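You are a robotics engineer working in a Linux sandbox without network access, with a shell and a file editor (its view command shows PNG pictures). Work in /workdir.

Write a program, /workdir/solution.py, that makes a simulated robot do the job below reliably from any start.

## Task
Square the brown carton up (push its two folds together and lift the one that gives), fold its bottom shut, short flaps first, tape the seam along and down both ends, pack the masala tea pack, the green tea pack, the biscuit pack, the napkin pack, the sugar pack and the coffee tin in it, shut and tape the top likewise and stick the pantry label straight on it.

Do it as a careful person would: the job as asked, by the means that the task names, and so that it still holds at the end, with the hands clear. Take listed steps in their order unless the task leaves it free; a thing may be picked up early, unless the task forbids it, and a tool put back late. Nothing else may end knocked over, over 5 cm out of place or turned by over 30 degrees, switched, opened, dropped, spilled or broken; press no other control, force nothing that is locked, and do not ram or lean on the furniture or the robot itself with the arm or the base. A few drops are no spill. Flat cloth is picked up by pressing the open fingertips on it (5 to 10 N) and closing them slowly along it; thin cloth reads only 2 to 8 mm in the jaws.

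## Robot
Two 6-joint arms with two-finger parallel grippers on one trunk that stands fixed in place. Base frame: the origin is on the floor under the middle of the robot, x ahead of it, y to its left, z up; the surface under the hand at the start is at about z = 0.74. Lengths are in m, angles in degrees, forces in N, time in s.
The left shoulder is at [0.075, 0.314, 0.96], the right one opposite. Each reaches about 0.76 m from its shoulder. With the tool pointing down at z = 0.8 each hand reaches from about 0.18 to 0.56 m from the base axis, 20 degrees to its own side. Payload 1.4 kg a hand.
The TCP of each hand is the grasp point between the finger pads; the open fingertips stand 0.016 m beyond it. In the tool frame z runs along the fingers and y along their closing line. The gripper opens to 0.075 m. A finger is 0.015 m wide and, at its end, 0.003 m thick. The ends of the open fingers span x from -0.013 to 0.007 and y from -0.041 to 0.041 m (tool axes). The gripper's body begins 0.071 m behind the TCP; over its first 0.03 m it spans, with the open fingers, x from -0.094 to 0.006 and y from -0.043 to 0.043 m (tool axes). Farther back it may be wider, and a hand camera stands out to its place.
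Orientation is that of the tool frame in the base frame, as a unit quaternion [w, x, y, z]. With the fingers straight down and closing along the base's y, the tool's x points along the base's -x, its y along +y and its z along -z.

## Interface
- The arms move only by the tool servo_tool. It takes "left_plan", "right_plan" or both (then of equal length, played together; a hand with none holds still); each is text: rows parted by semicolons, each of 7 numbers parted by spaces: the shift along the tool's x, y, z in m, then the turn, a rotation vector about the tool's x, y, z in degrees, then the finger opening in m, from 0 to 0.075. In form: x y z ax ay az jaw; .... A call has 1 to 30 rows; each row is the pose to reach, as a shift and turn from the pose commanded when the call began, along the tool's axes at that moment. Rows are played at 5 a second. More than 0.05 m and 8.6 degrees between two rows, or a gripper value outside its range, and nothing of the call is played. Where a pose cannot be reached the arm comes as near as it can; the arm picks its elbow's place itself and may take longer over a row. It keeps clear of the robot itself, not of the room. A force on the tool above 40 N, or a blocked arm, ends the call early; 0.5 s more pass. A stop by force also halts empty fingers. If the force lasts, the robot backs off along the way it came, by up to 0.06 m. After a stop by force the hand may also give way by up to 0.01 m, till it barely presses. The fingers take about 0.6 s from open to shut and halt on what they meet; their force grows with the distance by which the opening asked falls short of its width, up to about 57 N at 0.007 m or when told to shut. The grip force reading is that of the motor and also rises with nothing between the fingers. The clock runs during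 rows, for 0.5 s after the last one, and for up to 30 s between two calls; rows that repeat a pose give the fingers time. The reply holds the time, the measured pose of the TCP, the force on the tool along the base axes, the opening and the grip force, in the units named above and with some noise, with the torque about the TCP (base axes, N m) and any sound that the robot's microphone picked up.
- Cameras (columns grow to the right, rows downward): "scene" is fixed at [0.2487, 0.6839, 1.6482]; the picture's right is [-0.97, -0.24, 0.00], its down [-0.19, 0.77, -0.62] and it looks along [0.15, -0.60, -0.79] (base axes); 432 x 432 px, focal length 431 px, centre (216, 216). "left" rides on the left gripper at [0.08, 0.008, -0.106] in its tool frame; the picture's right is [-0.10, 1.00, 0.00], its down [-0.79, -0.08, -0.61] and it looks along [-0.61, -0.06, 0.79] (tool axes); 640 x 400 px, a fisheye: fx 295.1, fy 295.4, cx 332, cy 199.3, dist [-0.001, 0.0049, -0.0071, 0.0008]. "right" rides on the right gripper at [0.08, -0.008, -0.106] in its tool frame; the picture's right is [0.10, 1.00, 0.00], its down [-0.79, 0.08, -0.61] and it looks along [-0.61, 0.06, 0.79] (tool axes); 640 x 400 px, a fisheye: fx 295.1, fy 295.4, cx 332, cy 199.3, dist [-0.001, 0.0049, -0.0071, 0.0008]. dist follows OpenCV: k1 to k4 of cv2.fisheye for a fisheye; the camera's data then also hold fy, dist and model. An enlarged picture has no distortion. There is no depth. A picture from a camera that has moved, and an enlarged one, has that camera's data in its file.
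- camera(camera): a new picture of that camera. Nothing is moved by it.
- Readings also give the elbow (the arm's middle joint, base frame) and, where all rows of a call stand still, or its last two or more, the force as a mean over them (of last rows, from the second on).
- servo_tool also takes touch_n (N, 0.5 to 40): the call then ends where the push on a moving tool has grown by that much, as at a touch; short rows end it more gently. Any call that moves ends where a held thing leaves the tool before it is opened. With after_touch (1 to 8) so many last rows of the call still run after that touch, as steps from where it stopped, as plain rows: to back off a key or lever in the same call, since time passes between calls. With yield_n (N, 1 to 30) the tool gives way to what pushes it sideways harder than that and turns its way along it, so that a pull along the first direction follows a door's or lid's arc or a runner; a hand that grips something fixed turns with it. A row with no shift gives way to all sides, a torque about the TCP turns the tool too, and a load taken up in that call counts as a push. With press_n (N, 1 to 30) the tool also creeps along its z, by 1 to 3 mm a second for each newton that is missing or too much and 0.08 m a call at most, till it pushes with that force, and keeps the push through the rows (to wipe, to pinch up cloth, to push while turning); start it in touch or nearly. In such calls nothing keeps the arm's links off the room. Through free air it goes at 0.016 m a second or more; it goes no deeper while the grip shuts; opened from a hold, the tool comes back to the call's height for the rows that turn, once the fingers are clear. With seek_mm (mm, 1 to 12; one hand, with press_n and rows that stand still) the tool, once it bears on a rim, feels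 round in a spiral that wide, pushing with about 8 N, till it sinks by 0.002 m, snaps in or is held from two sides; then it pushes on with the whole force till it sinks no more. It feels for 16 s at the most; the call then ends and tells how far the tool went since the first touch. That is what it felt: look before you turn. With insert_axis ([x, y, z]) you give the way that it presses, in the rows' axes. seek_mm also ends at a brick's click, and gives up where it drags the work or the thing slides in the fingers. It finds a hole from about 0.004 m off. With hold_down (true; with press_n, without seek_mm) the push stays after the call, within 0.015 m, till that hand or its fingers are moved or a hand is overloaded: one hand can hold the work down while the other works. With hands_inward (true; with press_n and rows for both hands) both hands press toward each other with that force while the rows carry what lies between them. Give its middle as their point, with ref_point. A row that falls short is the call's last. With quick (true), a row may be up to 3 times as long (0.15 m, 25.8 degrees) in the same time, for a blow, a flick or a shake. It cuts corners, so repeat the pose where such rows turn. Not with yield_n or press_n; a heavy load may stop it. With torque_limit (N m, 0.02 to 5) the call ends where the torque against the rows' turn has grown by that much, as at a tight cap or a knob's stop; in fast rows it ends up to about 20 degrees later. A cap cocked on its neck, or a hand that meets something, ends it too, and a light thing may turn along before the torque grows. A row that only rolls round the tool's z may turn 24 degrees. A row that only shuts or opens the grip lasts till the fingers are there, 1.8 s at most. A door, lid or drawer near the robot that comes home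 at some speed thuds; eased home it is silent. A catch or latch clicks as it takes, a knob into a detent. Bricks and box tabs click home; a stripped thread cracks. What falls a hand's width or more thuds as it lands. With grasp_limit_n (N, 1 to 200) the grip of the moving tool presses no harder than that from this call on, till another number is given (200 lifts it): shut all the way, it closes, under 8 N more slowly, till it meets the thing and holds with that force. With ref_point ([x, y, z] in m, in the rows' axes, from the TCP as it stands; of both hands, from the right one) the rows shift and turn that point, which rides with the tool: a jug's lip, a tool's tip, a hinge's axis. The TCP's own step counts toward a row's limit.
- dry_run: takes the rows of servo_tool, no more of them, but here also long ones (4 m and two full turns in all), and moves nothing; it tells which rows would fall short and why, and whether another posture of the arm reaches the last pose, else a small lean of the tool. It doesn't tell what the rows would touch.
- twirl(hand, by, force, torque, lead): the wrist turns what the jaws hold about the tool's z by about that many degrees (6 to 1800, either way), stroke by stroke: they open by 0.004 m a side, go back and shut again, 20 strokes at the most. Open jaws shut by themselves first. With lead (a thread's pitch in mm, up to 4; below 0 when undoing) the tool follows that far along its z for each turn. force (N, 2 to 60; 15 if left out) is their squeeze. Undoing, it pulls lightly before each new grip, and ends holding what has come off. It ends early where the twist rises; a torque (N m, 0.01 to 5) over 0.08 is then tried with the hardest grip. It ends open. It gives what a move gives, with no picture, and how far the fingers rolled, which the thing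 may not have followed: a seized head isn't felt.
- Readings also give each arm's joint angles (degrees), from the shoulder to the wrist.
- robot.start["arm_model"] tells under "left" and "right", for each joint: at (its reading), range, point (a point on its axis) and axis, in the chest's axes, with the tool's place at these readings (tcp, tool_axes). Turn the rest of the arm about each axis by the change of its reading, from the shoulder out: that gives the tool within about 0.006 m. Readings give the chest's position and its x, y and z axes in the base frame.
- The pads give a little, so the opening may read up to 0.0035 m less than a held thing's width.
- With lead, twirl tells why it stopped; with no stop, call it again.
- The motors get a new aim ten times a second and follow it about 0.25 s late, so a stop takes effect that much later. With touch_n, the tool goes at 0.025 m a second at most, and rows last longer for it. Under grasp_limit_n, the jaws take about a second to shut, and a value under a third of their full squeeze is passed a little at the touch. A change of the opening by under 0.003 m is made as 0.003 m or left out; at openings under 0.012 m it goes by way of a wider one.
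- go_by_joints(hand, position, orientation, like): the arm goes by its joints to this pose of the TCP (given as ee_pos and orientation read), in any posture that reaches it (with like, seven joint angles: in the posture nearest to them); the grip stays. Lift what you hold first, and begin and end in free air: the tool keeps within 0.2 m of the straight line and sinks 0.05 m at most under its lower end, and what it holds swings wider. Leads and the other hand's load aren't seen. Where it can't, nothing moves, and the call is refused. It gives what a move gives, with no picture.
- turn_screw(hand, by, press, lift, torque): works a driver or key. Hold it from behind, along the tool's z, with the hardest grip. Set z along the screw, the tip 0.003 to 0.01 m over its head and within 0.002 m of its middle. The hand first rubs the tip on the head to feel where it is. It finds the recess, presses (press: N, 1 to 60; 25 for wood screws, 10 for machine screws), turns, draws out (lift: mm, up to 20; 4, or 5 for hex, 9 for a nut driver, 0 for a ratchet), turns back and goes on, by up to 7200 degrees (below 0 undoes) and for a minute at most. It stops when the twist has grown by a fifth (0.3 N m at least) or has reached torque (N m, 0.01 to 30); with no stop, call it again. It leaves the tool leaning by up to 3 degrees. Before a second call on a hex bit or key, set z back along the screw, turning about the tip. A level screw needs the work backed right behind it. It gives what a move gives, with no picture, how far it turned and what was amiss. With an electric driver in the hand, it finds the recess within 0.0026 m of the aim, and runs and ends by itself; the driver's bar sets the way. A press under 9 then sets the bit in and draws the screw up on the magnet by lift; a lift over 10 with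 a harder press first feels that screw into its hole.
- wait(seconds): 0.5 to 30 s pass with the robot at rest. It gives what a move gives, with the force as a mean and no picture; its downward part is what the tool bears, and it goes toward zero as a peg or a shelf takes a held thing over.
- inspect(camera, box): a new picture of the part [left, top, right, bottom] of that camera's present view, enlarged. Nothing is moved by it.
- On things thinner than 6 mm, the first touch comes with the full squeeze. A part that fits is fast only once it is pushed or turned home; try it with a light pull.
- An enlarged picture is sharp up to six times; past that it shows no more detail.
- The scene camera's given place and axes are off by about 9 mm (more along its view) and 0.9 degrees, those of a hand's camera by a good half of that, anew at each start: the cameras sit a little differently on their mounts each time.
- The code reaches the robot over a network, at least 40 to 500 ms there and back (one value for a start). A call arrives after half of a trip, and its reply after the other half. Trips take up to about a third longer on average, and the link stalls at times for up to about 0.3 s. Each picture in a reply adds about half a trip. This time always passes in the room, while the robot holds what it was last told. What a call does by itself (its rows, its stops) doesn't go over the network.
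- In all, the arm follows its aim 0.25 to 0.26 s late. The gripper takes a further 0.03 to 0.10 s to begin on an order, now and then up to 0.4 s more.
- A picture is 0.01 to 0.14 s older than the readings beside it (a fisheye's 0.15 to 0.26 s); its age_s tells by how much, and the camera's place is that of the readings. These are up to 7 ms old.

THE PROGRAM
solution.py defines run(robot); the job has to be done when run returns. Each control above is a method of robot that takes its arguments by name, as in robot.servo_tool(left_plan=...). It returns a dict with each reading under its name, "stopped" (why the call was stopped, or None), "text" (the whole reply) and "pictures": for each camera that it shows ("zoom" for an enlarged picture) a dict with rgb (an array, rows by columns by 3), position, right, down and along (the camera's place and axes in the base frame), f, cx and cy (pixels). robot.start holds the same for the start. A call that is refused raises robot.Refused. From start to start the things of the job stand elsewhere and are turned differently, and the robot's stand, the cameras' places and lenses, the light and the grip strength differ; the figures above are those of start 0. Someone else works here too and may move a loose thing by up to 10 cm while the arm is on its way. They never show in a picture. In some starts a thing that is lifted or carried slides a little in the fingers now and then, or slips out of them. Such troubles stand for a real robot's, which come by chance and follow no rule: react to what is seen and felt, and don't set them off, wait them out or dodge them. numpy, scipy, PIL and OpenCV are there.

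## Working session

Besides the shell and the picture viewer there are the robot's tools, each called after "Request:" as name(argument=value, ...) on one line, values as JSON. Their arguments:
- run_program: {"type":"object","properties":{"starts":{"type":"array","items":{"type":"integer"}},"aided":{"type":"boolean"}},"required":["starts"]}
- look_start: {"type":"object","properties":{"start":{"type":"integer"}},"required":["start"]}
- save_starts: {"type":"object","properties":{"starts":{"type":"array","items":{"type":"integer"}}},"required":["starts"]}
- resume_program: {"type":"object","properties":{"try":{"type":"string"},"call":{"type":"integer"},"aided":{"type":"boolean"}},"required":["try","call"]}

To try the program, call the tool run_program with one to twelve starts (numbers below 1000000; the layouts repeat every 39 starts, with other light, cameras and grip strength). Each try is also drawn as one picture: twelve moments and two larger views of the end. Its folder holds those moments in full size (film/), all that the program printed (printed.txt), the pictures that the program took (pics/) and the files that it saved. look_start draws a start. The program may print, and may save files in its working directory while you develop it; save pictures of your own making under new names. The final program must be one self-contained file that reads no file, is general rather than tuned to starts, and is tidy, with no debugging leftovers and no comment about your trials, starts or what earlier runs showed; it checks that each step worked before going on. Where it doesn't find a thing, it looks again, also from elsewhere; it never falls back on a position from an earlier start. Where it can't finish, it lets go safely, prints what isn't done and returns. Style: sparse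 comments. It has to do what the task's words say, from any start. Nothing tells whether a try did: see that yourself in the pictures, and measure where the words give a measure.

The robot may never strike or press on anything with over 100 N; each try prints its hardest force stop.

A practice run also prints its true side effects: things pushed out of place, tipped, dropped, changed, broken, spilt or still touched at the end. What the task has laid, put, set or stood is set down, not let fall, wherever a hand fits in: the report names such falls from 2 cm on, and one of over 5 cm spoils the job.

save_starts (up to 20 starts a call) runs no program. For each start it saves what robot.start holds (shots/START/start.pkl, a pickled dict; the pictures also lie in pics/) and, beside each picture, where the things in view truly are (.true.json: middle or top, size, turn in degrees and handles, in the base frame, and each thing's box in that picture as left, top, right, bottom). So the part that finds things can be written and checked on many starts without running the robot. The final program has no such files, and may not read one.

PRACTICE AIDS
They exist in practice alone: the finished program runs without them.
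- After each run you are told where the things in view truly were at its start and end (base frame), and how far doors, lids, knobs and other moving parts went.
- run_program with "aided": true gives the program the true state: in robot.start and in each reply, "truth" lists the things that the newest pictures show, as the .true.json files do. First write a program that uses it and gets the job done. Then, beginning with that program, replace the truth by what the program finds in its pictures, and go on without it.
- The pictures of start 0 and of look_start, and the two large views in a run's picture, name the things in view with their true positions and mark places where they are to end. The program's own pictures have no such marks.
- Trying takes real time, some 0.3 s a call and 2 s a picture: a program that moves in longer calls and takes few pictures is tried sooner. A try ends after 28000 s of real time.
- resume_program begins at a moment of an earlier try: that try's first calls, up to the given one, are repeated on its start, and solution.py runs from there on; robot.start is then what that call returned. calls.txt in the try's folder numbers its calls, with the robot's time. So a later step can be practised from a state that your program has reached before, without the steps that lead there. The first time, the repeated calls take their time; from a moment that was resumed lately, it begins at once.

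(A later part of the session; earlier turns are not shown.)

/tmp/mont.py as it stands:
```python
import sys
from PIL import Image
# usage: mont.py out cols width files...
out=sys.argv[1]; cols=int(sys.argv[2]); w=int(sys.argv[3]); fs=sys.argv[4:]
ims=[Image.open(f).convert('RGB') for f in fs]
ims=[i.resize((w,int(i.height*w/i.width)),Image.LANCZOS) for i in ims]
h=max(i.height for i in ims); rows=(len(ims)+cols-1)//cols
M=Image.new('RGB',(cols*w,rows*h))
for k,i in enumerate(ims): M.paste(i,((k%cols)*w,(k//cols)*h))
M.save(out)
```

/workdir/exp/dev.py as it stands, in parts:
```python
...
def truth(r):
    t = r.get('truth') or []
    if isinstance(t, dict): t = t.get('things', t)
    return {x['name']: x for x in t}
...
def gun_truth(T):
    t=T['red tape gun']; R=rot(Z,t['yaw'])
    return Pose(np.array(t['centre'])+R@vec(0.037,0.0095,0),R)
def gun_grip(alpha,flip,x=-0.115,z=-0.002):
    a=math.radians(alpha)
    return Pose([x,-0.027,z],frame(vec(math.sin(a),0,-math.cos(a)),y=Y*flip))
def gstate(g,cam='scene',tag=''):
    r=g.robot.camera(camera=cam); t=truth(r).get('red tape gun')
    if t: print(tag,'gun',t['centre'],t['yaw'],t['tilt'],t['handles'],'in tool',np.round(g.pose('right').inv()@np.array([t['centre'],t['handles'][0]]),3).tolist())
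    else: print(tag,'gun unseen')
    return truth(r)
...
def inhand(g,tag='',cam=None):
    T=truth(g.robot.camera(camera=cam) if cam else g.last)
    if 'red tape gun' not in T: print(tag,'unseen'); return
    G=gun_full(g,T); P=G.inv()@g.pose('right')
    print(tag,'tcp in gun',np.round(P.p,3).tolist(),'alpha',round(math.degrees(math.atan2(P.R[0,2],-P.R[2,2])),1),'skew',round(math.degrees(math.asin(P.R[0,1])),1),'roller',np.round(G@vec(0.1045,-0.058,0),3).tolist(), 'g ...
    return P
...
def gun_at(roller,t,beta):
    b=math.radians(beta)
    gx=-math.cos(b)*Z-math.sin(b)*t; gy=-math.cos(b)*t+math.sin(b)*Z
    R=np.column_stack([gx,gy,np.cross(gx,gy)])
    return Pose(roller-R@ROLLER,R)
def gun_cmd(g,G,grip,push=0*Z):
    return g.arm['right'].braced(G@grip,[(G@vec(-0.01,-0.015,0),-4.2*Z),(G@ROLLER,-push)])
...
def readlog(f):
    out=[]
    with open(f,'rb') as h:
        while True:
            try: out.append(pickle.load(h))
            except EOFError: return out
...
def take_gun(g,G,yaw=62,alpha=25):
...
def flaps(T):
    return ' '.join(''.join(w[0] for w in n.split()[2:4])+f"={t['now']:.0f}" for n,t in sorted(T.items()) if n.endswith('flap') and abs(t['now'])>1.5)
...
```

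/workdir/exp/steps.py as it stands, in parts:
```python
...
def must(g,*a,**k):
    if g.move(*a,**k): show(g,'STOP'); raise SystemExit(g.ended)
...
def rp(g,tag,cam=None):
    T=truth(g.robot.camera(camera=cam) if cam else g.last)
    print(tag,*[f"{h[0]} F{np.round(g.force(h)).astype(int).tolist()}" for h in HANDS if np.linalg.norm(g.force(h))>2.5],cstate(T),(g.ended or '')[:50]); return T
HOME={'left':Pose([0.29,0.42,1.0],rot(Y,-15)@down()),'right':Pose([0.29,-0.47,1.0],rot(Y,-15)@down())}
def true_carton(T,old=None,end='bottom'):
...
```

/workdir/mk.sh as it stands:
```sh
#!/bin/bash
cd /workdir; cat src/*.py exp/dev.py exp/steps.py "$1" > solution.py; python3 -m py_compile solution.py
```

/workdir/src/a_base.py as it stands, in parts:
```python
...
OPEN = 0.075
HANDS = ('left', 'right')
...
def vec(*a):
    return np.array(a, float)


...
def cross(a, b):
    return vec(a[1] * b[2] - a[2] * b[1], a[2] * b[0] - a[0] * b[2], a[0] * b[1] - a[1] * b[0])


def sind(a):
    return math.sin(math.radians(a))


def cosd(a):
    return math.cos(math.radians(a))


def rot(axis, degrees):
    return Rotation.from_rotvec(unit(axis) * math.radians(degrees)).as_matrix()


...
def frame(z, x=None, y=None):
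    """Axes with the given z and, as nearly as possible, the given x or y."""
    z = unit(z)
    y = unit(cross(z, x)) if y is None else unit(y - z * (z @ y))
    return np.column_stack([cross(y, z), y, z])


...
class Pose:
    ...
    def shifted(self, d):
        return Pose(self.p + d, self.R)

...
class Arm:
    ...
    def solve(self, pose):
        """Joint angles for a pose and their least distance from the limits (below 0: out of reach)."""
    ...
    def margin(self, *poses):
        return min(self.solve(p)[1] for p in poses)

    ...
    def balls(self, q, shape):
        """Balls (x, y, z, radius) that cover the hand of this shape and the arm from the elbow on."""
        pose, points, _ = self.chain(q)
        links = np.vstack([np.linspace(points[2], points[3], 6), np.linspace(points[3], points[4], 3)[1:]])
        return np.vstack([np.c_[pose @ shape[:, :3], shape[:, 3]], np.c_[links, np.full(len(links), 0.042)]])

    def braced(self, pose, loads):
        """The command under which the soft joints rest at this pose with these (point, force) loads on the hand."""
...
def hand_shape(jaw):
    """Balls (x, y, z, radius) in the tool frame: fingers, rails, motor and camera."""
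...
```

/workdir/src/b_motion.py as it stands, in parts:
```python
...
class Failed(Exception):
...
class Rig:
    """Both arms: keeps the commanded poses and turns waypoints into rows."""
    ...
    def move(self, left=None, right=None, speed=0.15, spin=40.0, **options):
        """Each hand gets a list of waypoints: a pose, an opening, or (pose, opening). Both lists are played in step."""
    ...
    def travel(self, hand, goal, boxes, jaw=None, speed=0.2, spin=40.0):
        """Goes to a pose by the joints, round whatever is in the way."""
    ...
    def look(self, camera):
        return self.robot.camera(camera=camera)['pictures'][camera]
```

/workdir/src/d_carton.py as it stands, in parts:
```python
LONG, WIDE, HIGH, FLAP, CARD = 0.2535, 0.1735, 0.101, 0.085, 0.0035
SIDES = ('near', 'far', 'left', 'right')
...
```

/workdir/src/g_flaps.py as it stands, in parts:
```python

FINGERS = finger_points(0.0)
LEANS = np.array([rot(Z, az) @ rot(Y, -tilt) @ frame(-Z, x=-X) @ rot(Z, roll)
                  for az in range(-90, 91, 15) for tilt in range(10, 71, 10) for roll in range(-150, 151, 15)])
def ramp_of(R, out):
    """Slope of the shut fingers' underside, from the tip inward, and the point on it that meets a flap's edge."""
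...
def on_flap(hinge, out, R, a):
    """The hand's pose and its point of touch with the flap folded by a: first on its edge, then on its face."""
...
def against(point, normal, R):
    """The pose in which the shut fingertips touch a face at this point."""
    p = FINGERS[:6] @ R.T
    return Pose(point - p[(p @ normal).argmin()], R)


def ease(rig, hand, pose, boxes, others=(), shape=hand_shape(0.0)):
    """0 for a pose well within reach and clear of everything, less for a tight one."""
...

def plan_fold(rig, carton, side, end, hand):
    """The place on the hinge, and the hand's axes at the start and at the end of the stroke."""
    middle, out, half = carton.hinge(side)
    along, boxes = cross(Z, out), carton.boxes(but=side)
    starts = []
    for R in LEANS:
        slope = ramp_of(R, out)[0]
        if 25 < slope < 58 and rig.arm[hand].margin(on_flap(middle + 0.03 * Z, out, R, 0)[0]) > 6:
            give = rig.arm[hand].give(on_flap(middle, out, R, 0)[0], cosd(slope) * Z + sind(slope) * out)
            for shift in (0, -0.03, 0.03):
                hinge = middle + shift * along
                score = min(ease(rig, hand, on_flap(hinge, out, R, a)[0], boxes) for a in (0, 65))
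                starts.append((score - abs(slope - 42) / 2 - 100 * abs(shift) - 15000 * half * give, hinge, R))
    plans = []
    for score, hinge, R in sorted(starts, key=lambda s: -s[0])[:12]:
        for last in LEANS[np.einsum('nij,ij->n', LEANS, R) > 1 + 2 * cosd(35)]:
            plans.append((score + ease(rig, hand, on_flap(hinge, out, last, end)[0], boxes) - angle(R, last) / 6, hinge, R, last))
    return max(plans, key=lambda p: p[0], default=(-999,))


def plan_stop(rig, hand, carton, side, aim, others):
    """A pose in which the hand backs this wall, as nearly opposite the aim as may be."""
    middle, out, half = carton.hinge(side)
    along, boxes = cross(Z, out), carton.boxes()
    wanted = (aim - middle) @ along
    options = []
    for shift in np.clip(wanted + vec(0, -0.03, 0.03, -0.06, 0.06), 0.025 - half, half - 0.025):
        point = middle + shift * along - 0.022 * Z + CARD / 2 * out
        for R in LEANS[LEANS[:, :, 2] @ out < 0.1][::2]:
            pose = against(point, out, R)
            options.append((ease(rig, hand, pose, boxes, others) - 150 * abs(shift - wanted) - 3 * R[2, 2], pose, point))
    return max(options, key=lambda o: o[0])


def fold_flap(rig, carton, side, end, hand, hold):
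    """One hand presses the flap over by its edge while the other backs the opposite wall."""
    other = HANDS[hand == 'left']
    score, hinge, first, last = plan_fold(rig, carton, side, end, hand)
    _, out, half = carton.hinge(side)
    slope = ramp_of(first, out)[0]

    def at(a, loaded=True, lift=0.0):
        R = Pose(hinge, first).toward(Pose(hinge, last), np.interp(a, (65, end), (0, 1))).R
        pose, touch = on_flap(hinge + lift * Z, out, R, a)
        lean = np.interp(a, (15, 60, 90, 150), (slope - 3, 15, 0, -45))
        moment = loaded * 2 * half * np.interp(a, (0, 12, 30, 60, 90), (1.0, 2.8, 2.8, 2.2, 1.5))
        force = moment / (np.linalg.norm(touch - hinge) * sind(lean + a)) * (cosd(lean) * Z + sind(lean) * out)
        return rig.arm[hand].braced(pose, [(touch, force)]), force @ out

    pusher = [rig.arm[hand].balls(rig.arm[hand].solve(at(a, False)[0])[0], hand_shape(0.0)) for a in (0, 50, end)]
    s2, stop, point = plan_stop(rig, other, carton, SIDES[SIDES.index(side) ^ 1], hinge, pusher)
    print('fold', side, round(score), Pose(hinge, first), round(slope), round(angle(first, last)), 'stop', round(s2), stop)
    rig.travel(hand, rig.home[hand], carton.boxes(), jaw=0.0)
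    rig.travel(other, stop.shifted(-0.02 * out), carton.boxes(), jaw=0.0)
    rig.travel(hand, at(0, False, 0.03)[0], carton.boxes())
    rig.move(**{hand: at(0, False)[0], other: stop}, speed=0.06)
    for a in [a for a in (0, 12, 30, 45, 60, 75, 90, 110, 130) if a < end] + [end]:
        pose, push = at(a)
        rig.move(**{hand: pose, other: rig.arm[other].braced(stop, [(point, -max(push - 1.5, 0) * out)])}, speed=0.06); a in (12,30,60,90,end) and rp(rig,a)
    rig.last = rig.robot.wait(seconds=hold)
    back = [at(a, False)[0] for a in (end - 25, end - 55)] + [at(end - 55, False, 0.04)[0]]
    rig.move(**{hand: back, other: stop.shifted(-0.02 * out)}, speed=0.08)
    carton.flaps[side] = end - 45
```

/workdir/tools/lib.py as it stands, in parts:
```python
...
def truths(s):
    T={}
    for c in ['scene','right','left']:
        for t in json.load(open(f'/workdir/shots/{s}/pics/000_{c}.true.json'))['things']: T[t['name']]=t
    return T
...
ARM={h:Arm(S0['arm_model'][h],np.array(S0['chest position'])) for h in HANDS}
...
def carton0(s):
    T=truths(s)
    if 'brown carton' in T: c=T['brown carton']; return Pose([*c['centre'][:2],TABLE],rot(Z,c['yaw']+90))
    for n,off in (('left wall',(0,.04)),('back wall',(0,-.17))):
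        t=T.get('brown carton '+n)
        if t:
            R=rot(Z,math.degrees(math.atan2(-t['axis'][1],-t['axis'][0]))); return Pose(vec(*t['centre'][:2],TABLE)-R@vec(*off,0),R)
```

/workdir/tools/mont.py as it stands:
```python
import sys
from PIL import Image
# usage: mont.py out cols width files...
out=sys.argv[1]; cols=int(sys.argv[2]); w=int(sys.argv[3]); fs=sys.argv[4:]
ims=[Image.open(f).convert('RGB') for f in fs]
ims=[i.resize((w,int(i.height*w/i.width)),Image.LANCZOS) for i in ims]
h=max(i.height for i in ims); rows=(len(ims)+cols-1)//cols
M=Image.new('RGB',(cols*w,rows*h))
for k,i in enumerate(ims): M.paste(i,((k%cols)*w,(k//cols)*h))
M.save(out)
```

```bash
cd /workdir; python3 - <<'E'
s=open('src/g_flaps.py').read()
a=s.index("def plan_fold"); b=s.index("def plan_stop"); c=s.index("def fold_flap")
s=s[:a]+'''def plan_crease(rig, hand, carton, side):
    """The place on the hinge and the hand's axes for pressing a flap over by its edge."""
    middle, out, half = carton.hinge(side)
    along, boxes, arm = cross(Z, out), carton.boxes(but=side), rig.arm[hand]
    options = []
    for R in LEANS:
        slope = ramp_of(R, out)[0]
        if 25 < slope < 58 and arm.margin(on_flap(middle + 0.03 * Z, out, R, 0)[0]) > 6:
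            give = arm.give(on_flap(middle, out, R, 0)[0], cosd(slope) * Z + sind(slope) * out)
            for shift in (0, -0.03, 0.03):
                hinge = middle + shift * along
                score = min(ease(rig, hand, on_flap(hinge, out, R, a)[0], boxes) for a in (0, CREASED))
                options.append((score - abs(slope - 42) / 2 - 100 * abs(shift) - 15000 * half * give, hinge, R))
    if not options:
        raise Failed(f'the {side} flap is out of reach')
    return max(options, key=lambda o: o[0])


'''+s[b:c]+'''def crease_flap(rig, carton, side, hand):
    """One hand breaks the flap's crease by pressing on its edge while the other backs the opposite wall."""
    other = HANDS[hand == 'left']
    score, hinge, R = plan_crease(rig, hand, carton, side)
    _, out, half = carton.hinge(side)
    slope = ramp_of(R, out)[0]

    def at(a, moment=0.0, lift=0.0):
        pose, touch = on_flap(hinge + lift * Z, out, R, a)
        lean = slope - np.interp(a, (15, CREASED), (3, 15))
        force = 2 * half * moment / (FLAP * sind(lean + a)) * (cosd(lean) * Z + sind(lean) * out)
        return rig.arm[hand].braced(pose, [(touch, force)]), force @ out

    pusher = [rig.arm[hand].balls(rig.arm[hand].solve(at(a)[0])[0], hand_shape(0.0)) for a in (0, CREASED)]
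    s2, stop, point = plan_stop(rig, other, carton, SIDES[SIDES.index(side) ^ 1], hinge, pusher)
    print('fold', side, round(score), Pose(hinge, R), round(slope), 'stop', round(s2), stop)
    rig.travel(hand, rig.home[hand], carton.boxes(), jaw=0.0)
    rig.travel(other, stop.shifted(-0.02 * out), carton.boxes(), jaw=0.0)
    rig.travel(hand, at(0, lift=0.03)[0], carton.boxes())
    rig.move(**{hand: at(0)[0], other: stop}, speed=0.06)
    for a, moment in ((0, 1.0), (12, 2.8), (30, 2.6), (CREASED, 2.0)):
        pose, push = at(a, moment)
        rig.move(**{hand: pose, other: rig.arm[other].braced(stop, [(point, -max(push - 2.0, 0) * out)])}, speed=0.06); a and rp(rig,a)
    rig.move(**{hand: [at(30)[0], at(10, lift=0.035)[0]], other: [stop, stop.shifted(-0.02 * out)]}, speed=0.08)
    carton.flaps[side] = CREASED / 2


def leaning(carton, hand, tilt, lean):
    """Fingers closing across the carton, the hand tilted to its own side and leaning toward the robot."""
    s = 1 if hand == 'left' else -1
    return carton.pose.R @ rot(Y, -lean) @ rot(X, -s * tilt) @ frame(-Z, x=s * Y)


def press_flaps(rig, carton, sides, end, hold):
    """Both hands press a pair of creased flaps down and keep them there till the folds have set."""
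    def at(hand, a, moment=0.0, lift=0.0):
        side = sides[hand == 'right']
        middle, out, half = carton.hinge(side)
        short = side in ('left', 'right')
        middle = middle + (0 if short else 0.045 if hand == 'left' else -0.045) * carton.pose.R[:, 1]
        up, face = cosd(a) * Z - sind(a) * out, sind(a) * Z + cosd(a) * out
        touch = middle + 0.064 * up + CARD / 2 * face + lift * Z
        pose = against(touch, face, leaning(carton, hand, 30 if short else 42, 12))
        return rig.arm[hand].braced(pose, [(touch, 2 * half * moment / 0.064 * face)])

    def both(*steps, speed=0.06):
        return rig.move(**{h: [at(h, *step) for step in steps] for h in HANDS}, speed=speed)

    for hand in HANDS:
        rig.travel(hand, at(hand, 0, 0, 0.01), carton.boxes(), jaw=0.0)
    for a in [a for a in (25, 45, 65, 90, 115) if a < end] + [end]:
        both((a, np.interp(a, (25, 60), (0.3, 1.5)))); rp(rig,a)
    rig.last = rig.robot.wait(seconds=hold)
    both((end - 25,), (end - 50,), (45, 0, 0.01), (30, 0, 0.04), speed=0.08)
    carton.flaps.update(dict.fromkeys(sides, end - 45))
'''
s=s.replace("FINGERS = finger","CREASED = 48\nFINGERS = finger")
open('src/g_flaps.py','w').write(s)
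E
cat > exp/e23.py <<'E'
def run(robot):
    g = Rig(robot); g.home=HOME
    C=true_carton(truth(robot.camera(camera='scene'))); print(C.pose,round(C.skew),C.flaps)
    crease_flap(g,C,'near','left'); crease_flap(g,C,'far','right')
    press_flaps(g,C,('near','far'),94,10)
    g.travel('right',HOME['right'],C.boxes()); g.travel('left',HOME['left'],C.boxes())
    C=true_carton(truth(robot.camera(camera='scene')),C); print(C.pose,round(C.skew),C.flaps)
E
./mk.sh exp/e23.py
```

```text
(no output)
```

Request:
resume_program(try="051_start26", call=111, aided=true)

```text
start 26: the program ran to its end; ended at 307 s after 31 calls; force stops 0; side effects: none; picture: runs/054_start26/film.png
truly, at the start (base frame, m): brown carton middle [0.424, -0.087, 0.742], turned -91.0 degrees; masala tea pack middle [0.293, 0.08, 0.76], turned 8.0 degrees; brown carton inside top [0.38, -0.086, 0.828], turned -91.0 degrees; green tea pack middle [0.352, 0.306, 0.76], turned 34.0 degrees; biscuit pack middle [0.395, 0.134, 0.755], turned -73.0 degrees; napkin pack middle [0.507, 0.179, 0.753], turned -116.0 degrees; sugar pack middle [0.606, -0.123, 0.757], turned -158.0 degrees; coffee tin middle [0.288, 0.172, 0.76], turned 135.0 degrees; pantry label middle [0.734, -0.294, 0.815], turned -113.0 degrees; brown carton right bottom flap middle [0.33, -0.295, 0.745], turned to -0.0 degrees (shut 90.0, open 0.0); brown carton back bottom flap middle [0.327, -0.255, 0.752], turned to 0.0 degrees (shut 90.0, open 0.0); fuse carrier middle [0.293, 0.7, 0.765], turned 180.0 degrees; parts board middle [0.293, 0.7, 0.757], turned -90.0 degrees; brown carton back wall middle [0.421, -0.257, 0.752], turned to 178.0 degrees (shut 90.0, open 0.0); red tape gun middle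 [0.51, -0.56, 0.769], turned 0.0 degrees; cover plate middle [0.453, 0.695, 0.753], turned -90.0 degrees
truly, at the end (base frame, m): brown carton middle [0.275, -0.047, 0.876], turned -99.0 degrees; masala tea pack middle [0.256, 0.11, 0.76], turned 14.0 degrees; brown carton inside top [0.36, -0.06, 0.921], turned -99.0 degrees; green tea pack middle [0.352, 0.306, 0.76], turned 34.0 degrees; biscuit pack middle [0.339, 0.148, 0.755], turned -127.0 degrees; napkin pack middle [0.507, 0.179, 0.753], turned -116.0 degrees; sugar pack middle [0.606, -0.123, 0.757], turned -158.0 degrees; coffee tin middle [0.288, 0.172, 0.76], turned 135.0 degrees; pantry label middle [0.734, -0.294, 0.815], turned -113.0 degrees; brown carton right wall middle [0.342, -0.185, 0.876], turned to 90.5 degrees (shut 90.0, open 0.0); red tape gun middle [0.51, -0.56, 0.769], turned 0.0 degrees; brown carton right bottom flap middle [0.348, -0.142, 0.923], turned to 90.2 degrees (shut 90.0, open 0.0); brown carton right top flap middle [0.341, -0.185, 0.787], turned to 0.3 degrees (shut 90.0, open 0.0); parts board middle [0.293, 0.7, 0.757], turned -90.0 degrees; brown carton left wall middle [0.38, 0.066, 0.876], turned to 90.5 degrees (shut 90.0, open 0.0); cover plate middle [0.453, 0.695, 0.753], turned -90.0 degrees
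truly, parts that move: brown carton right bottom flap turns from 90 (shut) to 0 (open) degrees: -0 at the start, -0 to 97.4 on the way, 90.2 at the end; brown carton back bottom flap turns from 90 (shut) to 0 (open) degrees: 0 at the start, -0.5 to 90.3 on the way, 53.3 at the end; brown carton back wall turns from 90 (shut) to 0 (open) degrees: 178 at the start, 89.4 to 178 on the way, 89.5 at the end; brown carton left bottom flap turns from 90 (shut) to 0 (open) degrees: 97.5 at the start, 93.7 to 97.5 on the way, 93.7 at the end; brown carton left wall turns from 90 (shut) to 0 (open) degrees: 87.7 at the start, 87.7 to 90.6 on the way, 90.5 at the end; brown carton front bottom flap turns from 90 (shut) to 0 (open) degrees: -0.5 at the start, -0.5 to 90.2 on the way, 53.1 at the end; brown carton right wall turns from 90 (shut) to 0 (open) degrees: 87.7 at the start, 87.7 to 90.6 on the way, 90.5 at the end; brown carton left top flap turns from 90 (shut) to 0 (open) degrees: -0.1 at the start, -0.1 to -0.1 on the way, -0.1 at the end
[0.3749, -0.0606, 0.9264] x[1.0, -0.02, 0.0] z[0.0, 0.0, 1.0] -2 {'near': -0.5, 'far': -0.5, 'left': 97.5, 'right': 97.4}
fold near -9 [0.2883, -0.055, 0.9264] x[-1.0, -0.0, -0.0] z[0.0, -0.64, -0.77] 42 stop -18 [0.4704, -0.0676, 0.9184] x[-1.0, 0.0, -0.0] z[0.0, 0.34, -0.94]
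12 l F[-5, 0, 6] r F[3, 1, 0] M [0.363, -0.063, 0.875] rv [1, 90, -1] th 88 bb=2 fb=22 lb=94 rb=90 
30 l F[-2, -2, 6] r F[3, 0, 0] M [0.363, -0.063, 0.875] rv [1, 90, -1] th 88 bb=2 fb=40 lb=94 rb=90 
48 l F[-6, 2, 4] r F[-7, -2, -2] M [0.368, -0.063, 0.875] rv [1, 90, -1] th 88 bb=2 bt=3 fb=51 lb=94 rb=90 
fold far -11 [0.4614, -0.0662, 0.9264] x[-0.75, -0.39, -0.54] z[0.66, -0.38, -0.64] 39 stop -2 [0.2716, -0.0527, 0.9158] x[0.02, 0.9, 0.43] z[0.84, 0.22, -0.5]
12 l F[-2, -2, -1] r F[2, -1, 6] M [0.368, -0.063, 0.875] rv [1, 90, -1] th 88 bb=3 fb=24 lb=94 rb=90 right hand out of reach, approached as far as the 
30 l F[-3, 0, 0] r F[2, -1, 7] M [0.37, -0.063, 0.875] rv [1, 90, -1] th 88 bb=55 fb=24 lb=94 rb=90 
48 l F[-2, -2, -1] r F[7, 4, 6] M [0.369, -0.063, 0.875] rv [1, 90, -1] th 88 bb=72 fb=24 lb=94 rb=90 
25 l F[-3, 1, 0] r F[6, -1, 3] M [0.364, -0.061, 0.875] rv [2, 90, -2] th 89 bb=36 fb=28 lb=94 rb=90 
45 l F[-7, 1, 1] r F[4, 0, 3] M [0.36, -0.06, 0.875] rv [7, 90, -7] th 91 bb=53 fb=43 lb=94 rb=90 
65 l F[-3, -1, 4] r F[6, 1, 5] M [0.36, -0.06, 0.875] rv [7, 90, -7] th 91 bb=70 fb=61 lb=94 rb=90 
90 l F[0, -2, 6] r F[3, -2, 9] M [0.361, -0.06, 0.875] rv [7, 90, -7] th 91 bb=90 fb=85 lb=94 rb=90 
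94 l F[0, -1, 6] r F[1, -2, 8] M [0.361, -0.06, 0.875] rv [7, 90, -7] th 91 bb=90 fb=90 lb=94 rb=90 
[0.3608, -0.0595, 0.9265] x[0.99, -0.15, 0.0] z[0.0, 0.0, 1.0] 1 {'near': 49, 'far': 49, 'left': 97.5, 'right': 90.2}
```

```bash
cd /workdir; tail -2 runs/054_start26/calls.txt; cat > exp/e24.py <<'E'
def run(robot):
    g = Rig(robot); g.home=HOME
    T=truth(robot.camera(camera='scene')); C=true_carton(T); C.flaps=dict(near=53,far=53,left=92,right=92)
    G=gun_truth(T); P=G@gun_grip(0,1,z=-0.009)
    g.travel('right',P.shifted(0.1*Z),C.boxes(),jaw=0.06)
    grip=take_gun(g,G); g.mem['grip']=grip; g.mem['C']=C.pose
    O=C.pose
    R=O.R@rot(Y,-10)@rot(X,-45)@frame(-Z,x=Y)
    def hold(z,jaw,F): p=O@vec(0,0.075,z); return g.arm['left'].braced(Pose(p-R@vec(0.007,0,0.016),R),[(p,F*Z)]),jaw
    R=O.R@rot(X,-45)@frame(-Z,x=Y)
    g.travel('left',hold(0.075,OPEN,0)[0],C.boxes(),jaw=OPEN)
    must(g,left=[hold(0.04,OPEN,2),hold(0.02,OPEN,8),hold(0.003,OPEN,12),hold(0.003,0.045,13)],speed=0.05); rp(g,'hold','scene')
    g.look('left')
    t=O.R[:,1]
    for b in (-60,-50,-30,0): print(b,[round(g.arm['right'].margin(gun_cmd(g,gun_at(O@vec(0,s,h),t,b),grip))) for s,h in ((-0.17,-0.05),(-0.14,-0.05),(-0.14,0.015),(0,0.015),(0.14,0.015))])
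    for b in (30,50,70,90): print(b,[round(g.arm['right'].margin(gun_cmd(g,gun_at(O@vec(0,s,h),t,b),grip))) for s,h in ((-0.14,0.015),(0,0.015),(0.14,0.015),(0.14,-0.05))])
    must(g,right=g.cmd['right'])
E
./mk.sh exp/e24.py
```

```text
141 306.6 s servo_tool
142 306.9 s camera
```

Request:
resume_program(try="054_start26", call=141, aided=true)

```text
start 26: the program ran to its end; ended at 333 s after 14 calls; force stops 0; side effects: st carton back bottom is still touched; st carton front bottom is still touched; st gun is still touched; picture: runs/055_start26/film.png
truly, at the start (base frame, m): brown carton middle [0.424, -0.087, 0.742], turned -91.0 degrees; masala tea pack middle [0.293, 0.08, 0.76], turned 8.0 degrees; brown carton inside top [0.38, -0.086, 0.828], turned -91.0 degrees; green tea pack middle [0.352, 0.306, 0.76], turned 34.0 degrees; biscuit pack middle [0.395, 0.134, 0.755], turned -73.0 degrees; napkin pack middle [0.507, 0.179, 0.753], turned -116.0 degrees; sugar pack middle [0.606, -0.123, 0.757], turned -158.0 degrees; coffee tin middle [0.288, 0.172, 0.76], turned 135.0 degrees; pantry label middle [0.734, -0.294, 0.815], turned -113.0 degrees; brown carton right bottom flap middle [0.33, -0.295, 0.745], turned to -0.0 degrees (shut 90.0, open 0.0); brown carton back bottom flap middle [0.327, -0.255, 0.752], turned to 0.0 degrees (shut 90.0, open 0.0); fuse carrier middle [0.293, 0.7, 0.765], turned 180.0 degrees; parts board middle [0.293, 0.7, 0.757], turned -90.0 degrees; brown carton back wall middle [0.421, -0.257, 0.752], turned to 178.0 degrees (shut 90.0, open 0.0); red tape gun middle [0.51, -0.56, 0.769], turned 0.0 degrees; cover plate middle [0.453, 0.695, 0.753], turned -90.0 degrees
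truly, at the end (base frame, m): brown carton middle [0.275, -0.047, 0.876], turned -98.0 degrees; masala tea pack middle [0.256, 0.11, 0.76], turned 14.0 degrees; brown carton inside top [0.361, -0.06, 0.921], turned -98.0 degrees; green tea pack middle [0.352, 0.306, 0.76], turned 34.0 degrees; biscuit pack middle [0.339, 0.148, 0.755], turned -127.0 degrees; napkin pack middle [0.507, 0.179, 0.753], turned -116.0 degrees; sugar pack middle [0.606, -0.123, 0.757], turned -158.0 degrees; coffee tin middle [0.288, 0.172, 0.76], turned 135.0 degrees; pantry label middle [0.734, -0.294, 0.815], turned -113.0 degrees; brown carton left bottom flap middle [0.373, 0.023, 0.92], turned to 93.7 degrees (shut 90.0, open 0.0); brown carton left wall middle [0.379, 0.066, 0.876], turned to 90.3 degrees (shut 90.0, open 0.0); brown carton front bottom flap middle [0.317, -0.053, 0.927], turned to 90.3 degrees (shut 90.0, open 0.0); brown carton back bottom flap middle [0.404, -0.065, 0.927], turned to 90.3 degrees (shut 90.0, open 0.0); red tape gun middle [0.512, -0.563, 0.77], turned 42.0 degrees; brown carton back wall middle [0.447, -0.071, 0.876], turned to 89.7 degrees (shut 90.0, open 0.0); brown carton left top flap middle [0.379, 0.066, 0.786], turned to -0.1 degrees (shut 90.0, open 0.0)
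truly, parts that move: brown carton right bottom flap turns from 90 (shut) to 0 (open) degrees: -0 at the start, -0 to 97.4 on the way, 90.2 at the end; brown carton back bottom flap turns from 90 (shut) to 0 (open) degrees: 0 at the start, -0.5 to 90.3 on the way, 90.3 at the end; brown carton back wall turns from 90 (shut) to 0 (open) degrees: 178 at the start, 89.4 to 178 on the way, 89.7 at the end; brown carton left bottom flap turns from 90 (shut) to 0 (open) degrees: 97.5 at the start, 93.7 to 97.5 on the way, 93.7 at the end; brown carton left wall turns from 90 (shut) to 0 (open) degrees: 87.7 at the start, 87.7 to 90.6 on the way, 90.3 at the end; brown carton front bottom flap turns from 90 (shut) to 0 (open) degrees: -0.5 at the start, -0.5 to 90.3 on the way, 90.3 at the end; brown carton right wall turns from 90 (shut) to 0 (open) degrees: 87.7 at the start, 87.7 to 90.6 on the way, 90.5 at the end; brown carton left top flap turns from 90 (shut) to 0 (open) degrees: -0.1 at the start, -0.1 to -0.1 on the way, -0.1 at the end
 gun [0.524, -0.575, 0.782] 43.0 10 [[0.469, -0.651, 0.796]] in tool [[-0.099, -0.013, -0.03], [-0.006, -0.028, -0.037]]
  grip tcp in gun [-0.141, -0.003, -0.012] alpha -2.7 skew -0.5 roller [0.656, -0.507, 0.76] gripF 20.7
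  lift tcp in gun [-0.138, -0.015, -0.001] alpha -2.7 skew -0.8 roller [0.655, -0.509, 0.764] gripF 21.4
hold l F[-1, 0, 12] r F[2, -1, 0] M [0.361, -0.059, 0.876] rv [7, 90, -7] th 90 bb=90 fb=90 lb=94 
-60 [-79, -107, -9, -5, -5]
-50 [-46, -91, -11, -13, -16]
-30 [-31, -32, -32, -36, -39]
0 [-59, -58, -58, -55, -51]
30 [-26, -23, -20, -20]
50 [-6, -4, -2, -2]
70 [13, 13, 6, 10]
90 [16, 12, -16, -17]
```

```bash
cd /workdir; cat > /tmp/t.py <<'E'
import sys; sys.path.insert(0,'/workdir/tools')
from lib import *
A=ARM['right']
for s in range(39):
    T=truths(s); C=carton0(s)
    if 'red tape gun' not in T: print(s,'no gun', np.round(C.p[:2],2) if C else None); continue
    G=gun_truth(T); yaw=T['red tape gun']['yaw']; out=[]
    for al in (25,):
        for d in range(0,100,3):
            G2=Pose(G.p,rot(Z,yaw+d)); Q=G2@gun_grip(al,-1,x=-0.095,z=-0.011)
            if A.margin(Q,Q.shifted(0.06*Z))>3: break
        out.append(d)
    N=G@gun_grip(0,1,z=-0.009)
    lab=T.get('pantry label',{}); 
    print(s,'gun',np.round(G.p[:2],2),round(yaw),'need',out,'nat',round(A.margin(N,N.shifted(0.06*Z))),'carton',np.round(C.p[:2],2),round(math.degrees(math.atan2(C.R[1,0],C.R[0,0]))),'label',lab.get('centre',[0,0])[:2],lab.get('yaw'))
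E
python3 /tmp/t.py
```

```text
0 no gun [ 0.36 -0.03]
1 no gun [ 0.47 -0.02]
2 no gun [ 0.33 -0.12]
3 no gun [ 0.33 -0.02]
4 no gun [ 0.42 -0.1 ]
5 no gun [ 0.37 -0.04]
6 no gun [0.44 0.  ]
7 no gun [ 0.38 -0.1 ]
8 no gun [ 0.42 -0.11]
9 no gun [ 0.27 -0.06]
10 no gun [0.43 0.03]
11 no gun [ 0.44 -0.06]
12 no gun [ 0.44 -0.03]
13 no gun [ 0.46 -0.08]
14 no gun [ 0.43 -0.15]
15 no gun [0.36 0.03]
16 no gun [ 0.44 -0.1 ]
17 no gun [ 0.48 -0.12]
18 no gun [ 0.34 -0.06]
19 no gun [ 0.37 -0.12]
20 no gun [ 0.52 -0.09]
21 no gun [ 0.46 -0.21]
22 no gun [0.41 0.06]
23 no gun [ 0.48 -0.02]
24 no gun [ 0.34 -0.02]
25 no gun [ 0.43 -0.05]
26 gun [ 0.55 -0.55] 0 need [21] nat 19 carton [ 0.42 -0.09] -1 label [0.734, -0.294] -113.0
27 no gun [ 0.48 -0.15]
28 no gun [ 0.46 -0.08]
29 no gun [ 0.35 -0.1 ]
30 no gun [ 0.44 -0.06]
31 no gun [ 0.39 -0.09]
32 no gun [ 0.43 -0.13]
33 no gun [ 0.36 -0.  ]
34 no gun [ 0.49 -0.15]
35 no gun [ 0.35 -0.12]
36 no gun [ 0.48 -0.02]
37 no gun [ 0.34 -0.04]
38 no gun [ 0.41 -0.08]
```

```bash
cd /workdir; python3 - <<'E'
s=open('exp/e24.py').read()
s=s.replace("grip=take_gun(g,G); g.mem","""must(g,right=[P,P,0.0,0.0,0.0],grasp_limit_n=200); G2=Pose(G.p,rot(Z,30)@G.R); P2=G2@gun_grip(0,1,z=-0.009)
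    must(g,right=[P.shifted(0.004*Z),P2.shifted(0.004*Z),P2,0.06,0.06,P2.shifted(0.07*Z)],speed=0.08)
    G2=gun_truth(gstate(g,'right')); Q=G2@gun_grip(25,-1,x=-0.095,z=-0.011)
    gb=[(G2@Pose([-0.037,-0.0095,0]),vec(.155,.063,.03))]
    g.travel('right',Q.shifted(0.06*Z),C.boxes()+gb); must(g,right=[Q,Q]); must(g,right=[0.0,0.0,0.0]); inhand(g,'grip','right')
    must(g,right=[Q.shifted(vec(-0.03,0.02,0.12))]*2,speed=0.08); grip=inhand(g,'lift')
    g.mem""").replace("P.shifted(0.1*Z),C.boxes()","P.shifted(0.07*Z),C.boxes()")
open('exp/e24.py','w').write(s)
E
./mk.sh exp/e24.py
```

```text
(no output)
```

Request:
resume_program(try="054_start26", call=141, aided=true)

```text
start 26: the program crashed; ended at 316 s after 4 calls; force stops 0; side effects: none; picture: runs/056_start26/film.png
truly, at the start (base frame, m): brown carton middle [0.424, -0.087, 0.742], turned -91.0 degrees; masala tea pack middle [0.293, 0.08, 0.76], turned 8.0 degrees; brown carton inside top [0.38, -0.086, 0.828], turned -91.0 degrees; green tea pack middle [0.352, 0.306, 0.76], turned 34.0 degrees; biscuit pack middle [0.395, 0.134, 0.755], turned -73.0 degrees; napkin pack middle [0.507, 0.179, 0.753], turned -116.0 degrees; sugar pack middle [0.606, -0.123, 0.757], turned -158.0 degrees; coffee tin middle [0.288, 0.172, 0.76], turned 135.0 degrees; pantry label middle [0.734, -0.294, 0.815], turned -113.0 degrees; brown carton right bottom flap middle [0.33, -0.295, 0.745], turned to -0.0 degrees (shut 90.0, open 0.0); brown carton back bottom flap middle [0.327, -0.255, 0.752], turned to 0.0 degrees (shut 90.0, open 0.0); fuse carrier middle [0.293, 0.7, 0.765], turned 180.0 degrees; parts board middle [0.293, 0.7, 0.757], turned -90.0 degrees; brown carton back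 wall middle [0.421, -0.257, 0.752], turned to 178.0 degrees (shut 90.0, open 0.0); red tape gun middle [0.51, -0.56, 0.769], turned 0.0 degrees; cover plate middle [0.453, 0.695, 0.753], turned -90.0 degrees
truly, at the end (base frame, m): brown carton middle [0.275, -0.047, 0.876], turned -99.0 degrees; masala tea pack middle [0.256, 0.11, 0.76], turned 14.0 degrees; brown carton inside top [0.36, -0.06, 0.921], turned -99.0 degrees; green tea pack middle [0.352, 0.306, 0.76], turned 34.0 degrees; napkin pack middle [0.507, 0.179, 0.753], turned -116.0 degrees; sugar pack middle [0.606, -0.123, 0.757], turned -158.0 degrees; coffee tin middle [0.288, 0.172, 0.76], turned 135.0 degrees; pantry label middle [0.734, -0.294, 0.815], turned -113.0 degrees; red tape gun middle [0.523, -0.563, 0.769], turned 30.0 degrees; parts board middle [0.293, 0.7, 0.757], turned -90.0 degrees; brown carton left wall middle [0.38, 0.066, 0.876], turned to 90.5 degrees (shut 90.0, open 0.0); cover plate middle [0.453, 0.695, 0.753], turned -90.0 degrees; brown carton left bottom flap middle [0.374, 0.023, 0.92], turned to 93.7 degrees (shut 90.0, open 0.0); brown carton left top flap middle [0.38, 0.066, 0.787], turned to -0.1 degrees (shut 90.0, open 0.0)
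truly, parts that move: brown carton right bottom flap turns from 90 (shut) to 0 (open) degrees: -0 at the start, -0 to 90.2 on the way, 90.2 at the end; brown carton back bottom flap turns from 90 (shut) to 0 (open) degrees: 0 at the start, 0 to 0 on the way, 0 at the end; brown carton back wall turns from 90 (shut) to 0 (open) degrees: 178 at the start, 178 to 178 on the way, 178 at the end; brown carton right wall turns from 90 (shut) to 0 (open) degrees: 90.5 at the start, 90.5 to 90.5 on the way, 90.5 at the end; brown carton right top flap turns from 90 (shut) to 0 (open) degrees: 0.3 at the start, 0.3 to 0.3 on the way, 0.3 at the end; brown carton left wall turns from 90 (shut) to 0 (open) degrees: 90.5 at the start, 90.5 to 90.5 on the way, 90.5 at the end; brown carton left bottom flap turns from 90 (shut) to 0 (open) degrees: 93.7 at the start, 93.7 to 93.7 on the way, 93.7 at the end; brown carton left top flap turns from 90 (shut) to 0 (open) degrees: -0.1 at the start, -0.1 to -0.1 on the way, -0.1 at the end
STOP t=315.5 l at [0.294, 0.42, 1.003] off [4, 0, 3] [-0.3, -1.3, -0.2] F [2, 1, 1] w 0.0 q [-28, -6, 105, 67, 82, -27] right hand out of reach, approached as far as the arm can: r
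STOP t=315.5 r at [0.442, -0.631, 0.806] off [0, 0, 0] [0.0, 0.0, 0.0] F [-2, 2, 1] w 0.0598 q [-35, 79, 17, 86, 93, -66] right hand out of reach, approached as far as the arm can: r
right hand out of reach, approached as far as the arm can: row 13 (row 13: joint 4 at its end (1 is at the shoulder); short by 0.014 m and 0.0 degrees)
```

```bash
cd /workdir; sed -i 's/gun_grip(0,1,z=-0.009)/gun_grip(20,1,z=-0.008)/g' exp/e24.py; ./mk.sh exp/e24.py
```

```text
(no output)
```

Request:
resume_program(try="054_start26", call=141, aided=true)

```text
start 26: the program ran to its end; ended at 344 s after 16 calls; force stops 0; side effects: st carton back bottom is still touched; st carton front bottom is still touched; st gun is still touched; picture: runs/057_start26/film.png
truly, at the start (base frame, m): brown carton middle [0.424, -0.087, 0.742], turned -91.0 degrees; masala tea pack middle [0.293, 0.08, 0.76], turned 8.0 degrees; brown carton inside top [0.38, -0.086, 0.828], turned -91.0 degrees; green tea pack middle [0.352, 0.306, 0.76], turned 34.0 degrees; biscuit pack middle [0.395, 0.134, 0.755], turned -73.0 degrees; napkin pack middle [0.507, 0.179, 0.753], turned -116.0 degrees; sugar pack middle [0.606, -0.123, 0.757], turned -158.0 degrees; coffee tin middle [0.288, 0.172, 0.76], turned 135.0 degrees; pantry label middle [0.734, -0.294, 0.815], turned -113.0 degrees; brown carton right bottom flap middle [0.33, -0.295, 0.745], turned to -0.0 degrees (shut 90.0, open 0.0); brown carton back bottom flap middle [0.327, -0.255, 0.752], turned to 0.0 degrees (shut 90.0, open 0.0); fuse carrier middle [0.293, 0.7, 0.765], turned 180.0 degrees; parts board middle [0.293, 0.7, 0.757], turned -90.0 degrees; brown carton back wall middle [0.421, -0.257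, 0.752], turned to 178.0 degrees (shut 90.0, open 0.0); red tape gun middle [0.51, -0.56, 0.769], turned 0.0 degrees; cover plate middle [0.453, 0.695, 0.753], turned -90.0 degrees
truly, at the end (base frame, m): brown carton middle [0.275, -0.047, 0.876], turned -98.0 degrees; masala tea pack middle [0.256, 0.11, 0.76], turned 14.0 degrees; brown carton inside top [0.361, -0.06, 0.921], turned -98.0 degrees; green tea pack middle [0.352, 0.306, 0.76], turned 34.0 degrees; biscuit pack middle [0.339, 0.148, 0.755], turned -127.0 degrees; napkin pack middle [0.507, 0.179, 0.753], turned -116.0 degrees; sugar pack middle [0.606, -0.123, 0.757], turned -158.0 degrees; coffee tin middle [0.288, 0.172, 0.76], turned 135.0 degrees; pantry label middle [0.734, -0.294, 0.815], turned -113.0 degrees; brown carton left bottom flap middle [0.373, 0.024, 0.92], turned to 93.6 degrees (shut 90.0, open 0.0); brown carton left wall middle [0.379, 0.066, 0.876], turned to 90.2 degrees (shut 90.0, open 0.0); brown carton front bottom flap middle [0.318, -0.053, 0.927], turned to 90.3 degrees (shut 90.0, open 0.0); brown carton back bottom flap middle [0.404, -0.065, 0.927], turned to 90.3 degrees (shut 90.0, open 0.0); red tape gun middle [0.483, -0.54, 0.819], turned 29.0 degrees; brown carton back wall middle [0.447, -0.072, 0.876], turned to 89.8 degrees (shut 90.0, open 0.0); brown carton left top flap middle [0.379, 0.066, 0.786], turned to -0.1 degrees (shut 90.0, open 0.0)
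truly, parts that move: brown carton right bottom flap turns from 90 (shut) to 0 (open) degrees: -0 at the start, -0 to 90.4 on the way, 90.4 at the end; brown carton back bottom flap turns from 90 (shut) to 0 (open) degrees: 0 at the start, 0 to 90.3 on the way, 90.3 at the end; brown carton back wall turns from 90 (shut) to 0 (open) degrees: 178 at the start, 89.5 to 178 on the way, 89.8 at the end; brown carton right wall turns from 90 (shut) to 0 (open) degrees: 90.5 at the start, 90.5 to 90.5 on the way, 90.5 at the end; brown carton right top flap turns from 90 (shut) to 0 (open) degrees: 0.3 at the start, 0.3 to 0.3 on the way, 0.3 at the end; brown carton left wall turns from 90 (shut) to 0 (open) degrees: 90.5 at the start, 90.2 to 90.5 on the way, 90.2 at the end; brown carton left bottom flap turns from 90 (shut) to 0 (open) degrees: 93.7 at the start, 93.6 to 93.7 on the way, 93.6 at the end; brown carton left top flap turns from 90 (shut) to 0 (open) degrees: -0.1 at the start, -0.1 to -0.1 on the way, -0.1 at the end
 gun [0.52, -0.565, 0.769] 29.0 0 [[0.447, -0.625, 0.769]] in tool [[-0.088, 0.01, 0.065], [0.002, -0.003, 0.039]]
grip tcp in gun [-0.116, -0.021, -0.015] alpha 22.8 skew 1.2 roller [0.663, -0.531, 0.765] gripF 52.8
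lift tcp in gun [-0.117, -0.02, -0.008] alpha 37.9 skew 1.5 roller [0.62, -0.518, 0.764] gripF 52.8
hold l F[-1, 0, 11] r F[1, -1, -4] M [0.361, -0.059, 0.875] rv [7, 90, -7] th 90 bb=90 fb=90 lb=94 rb=90 
-60 [12, 14, 14, 24, 24]
-50 [20, 23, 23, 36, 40]
-30 [45, 47, 42, 53, 56]
0 [43, 42, 28, 16, -42]
30 [-9, -90, -256, -205]
50 [-48, -180, -382, -344]
70 [-68, -245, -472, -452]
90 [-88, -276, -514, -517]
```

```bash
cd /workdir; python3 - <<'E'
import sys; sys.path.insert(0,'tools')
from lib import *
for e in readlog('runs/057_start26/log.pkl')[:9]:
    r=e[1]; t=truth(r).get('red tape gun',{}); print(r['clock'],np.round(e[0]['right'][0],3),r['right_ee_pos'],r['right_wrist_force'],r['right_gripper_width'],t.get('centre'),t.get('handles'),t.get('yaw'))
E
ls runs/057_start26/pics; python3 tools/mont.py /tmp/m.png 2 640 runs/057_start26/pics/*right.png
```

```text
309.9 [ 0.432 -0.578  0.831] [0.4091, -0.5757, 0.8173] [-2.5, 3.6, 0.1] 0.0598 [0.51, -0.56, 0.769] [[0.417, -0.578, 0.769]] 0.0
312.7 [ 0.432 -0.578  0.761] [0.4057, -0.5699, 0.7542] [0.7, 0.8, 4.4] 0.0218 [0.511, -0.56, 0.769] [[0.417, -0.578, 0.769]] 0.0
316.2 [ 0.461 -0.631  0.831] [0.4389, -0.6284, 0.807] [-1.9, 1.6, -1.4] 0.0598 [0.52, -0.565, 0.769] [[0.447, -0.625, 0.769]] 29.0
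322.0 [ 0.465 -0.571  0.858] [0.4457, -0.5679, 0.8368] [-3.8, 4.7, -0.2] 0.0598 [0.52, -0.565, 0.769] [[0.447, -0.625, 0.769]] 29.0
327.4 [ 0.478 -0.608  0.818] [0.4573, -0.6068, 0.8018] [-3.8, 5.9, 0.1] 0.0598 [0.52, -0.565, 0.769] [[0.447, -0.625, 0.769]] 29.0
328.7 [ 0.478 -0.608  0.758] [0.4533, -0.6073, 0.7548] [-1.1, 0.9, 4.9] 0.0599 [0.52, -0.565, 0.769] [[0.447, -0.625, 0.769]] 29.0
330.4 [ 0.478 -0.608  0.758] [0.4516, -0.6033, 0.7539] [-2.1, 2.3, 4.8] 0.0218 [0.516, -0.556, 0.769] [[0.442, -0.616, 0.769]] 29.0
333.3 [ 0.448 -0.588  0.878] [0.4206, -0.5868, 0.8397] [1.5, -0.8, -3.7] 0.0218 [0.483, -0.54, 0.819] [[0.416, -0.598, 0.852]] 29.0
337.7 [ 0.448 -0.588  0.878] [0.4207, -0.5867, 0.8398] [1.1, -1.9, -4.1] 0.0218 [0.483, -0.54, 0.819] [[0.416, -0.598, 0.852]] 29.0
185_scene.json
185_scene.png
189_right.json
189_right.png
195_right.json
195_right.png
199_scene.json
199_scene.png
200_left.json
200_left.png
```

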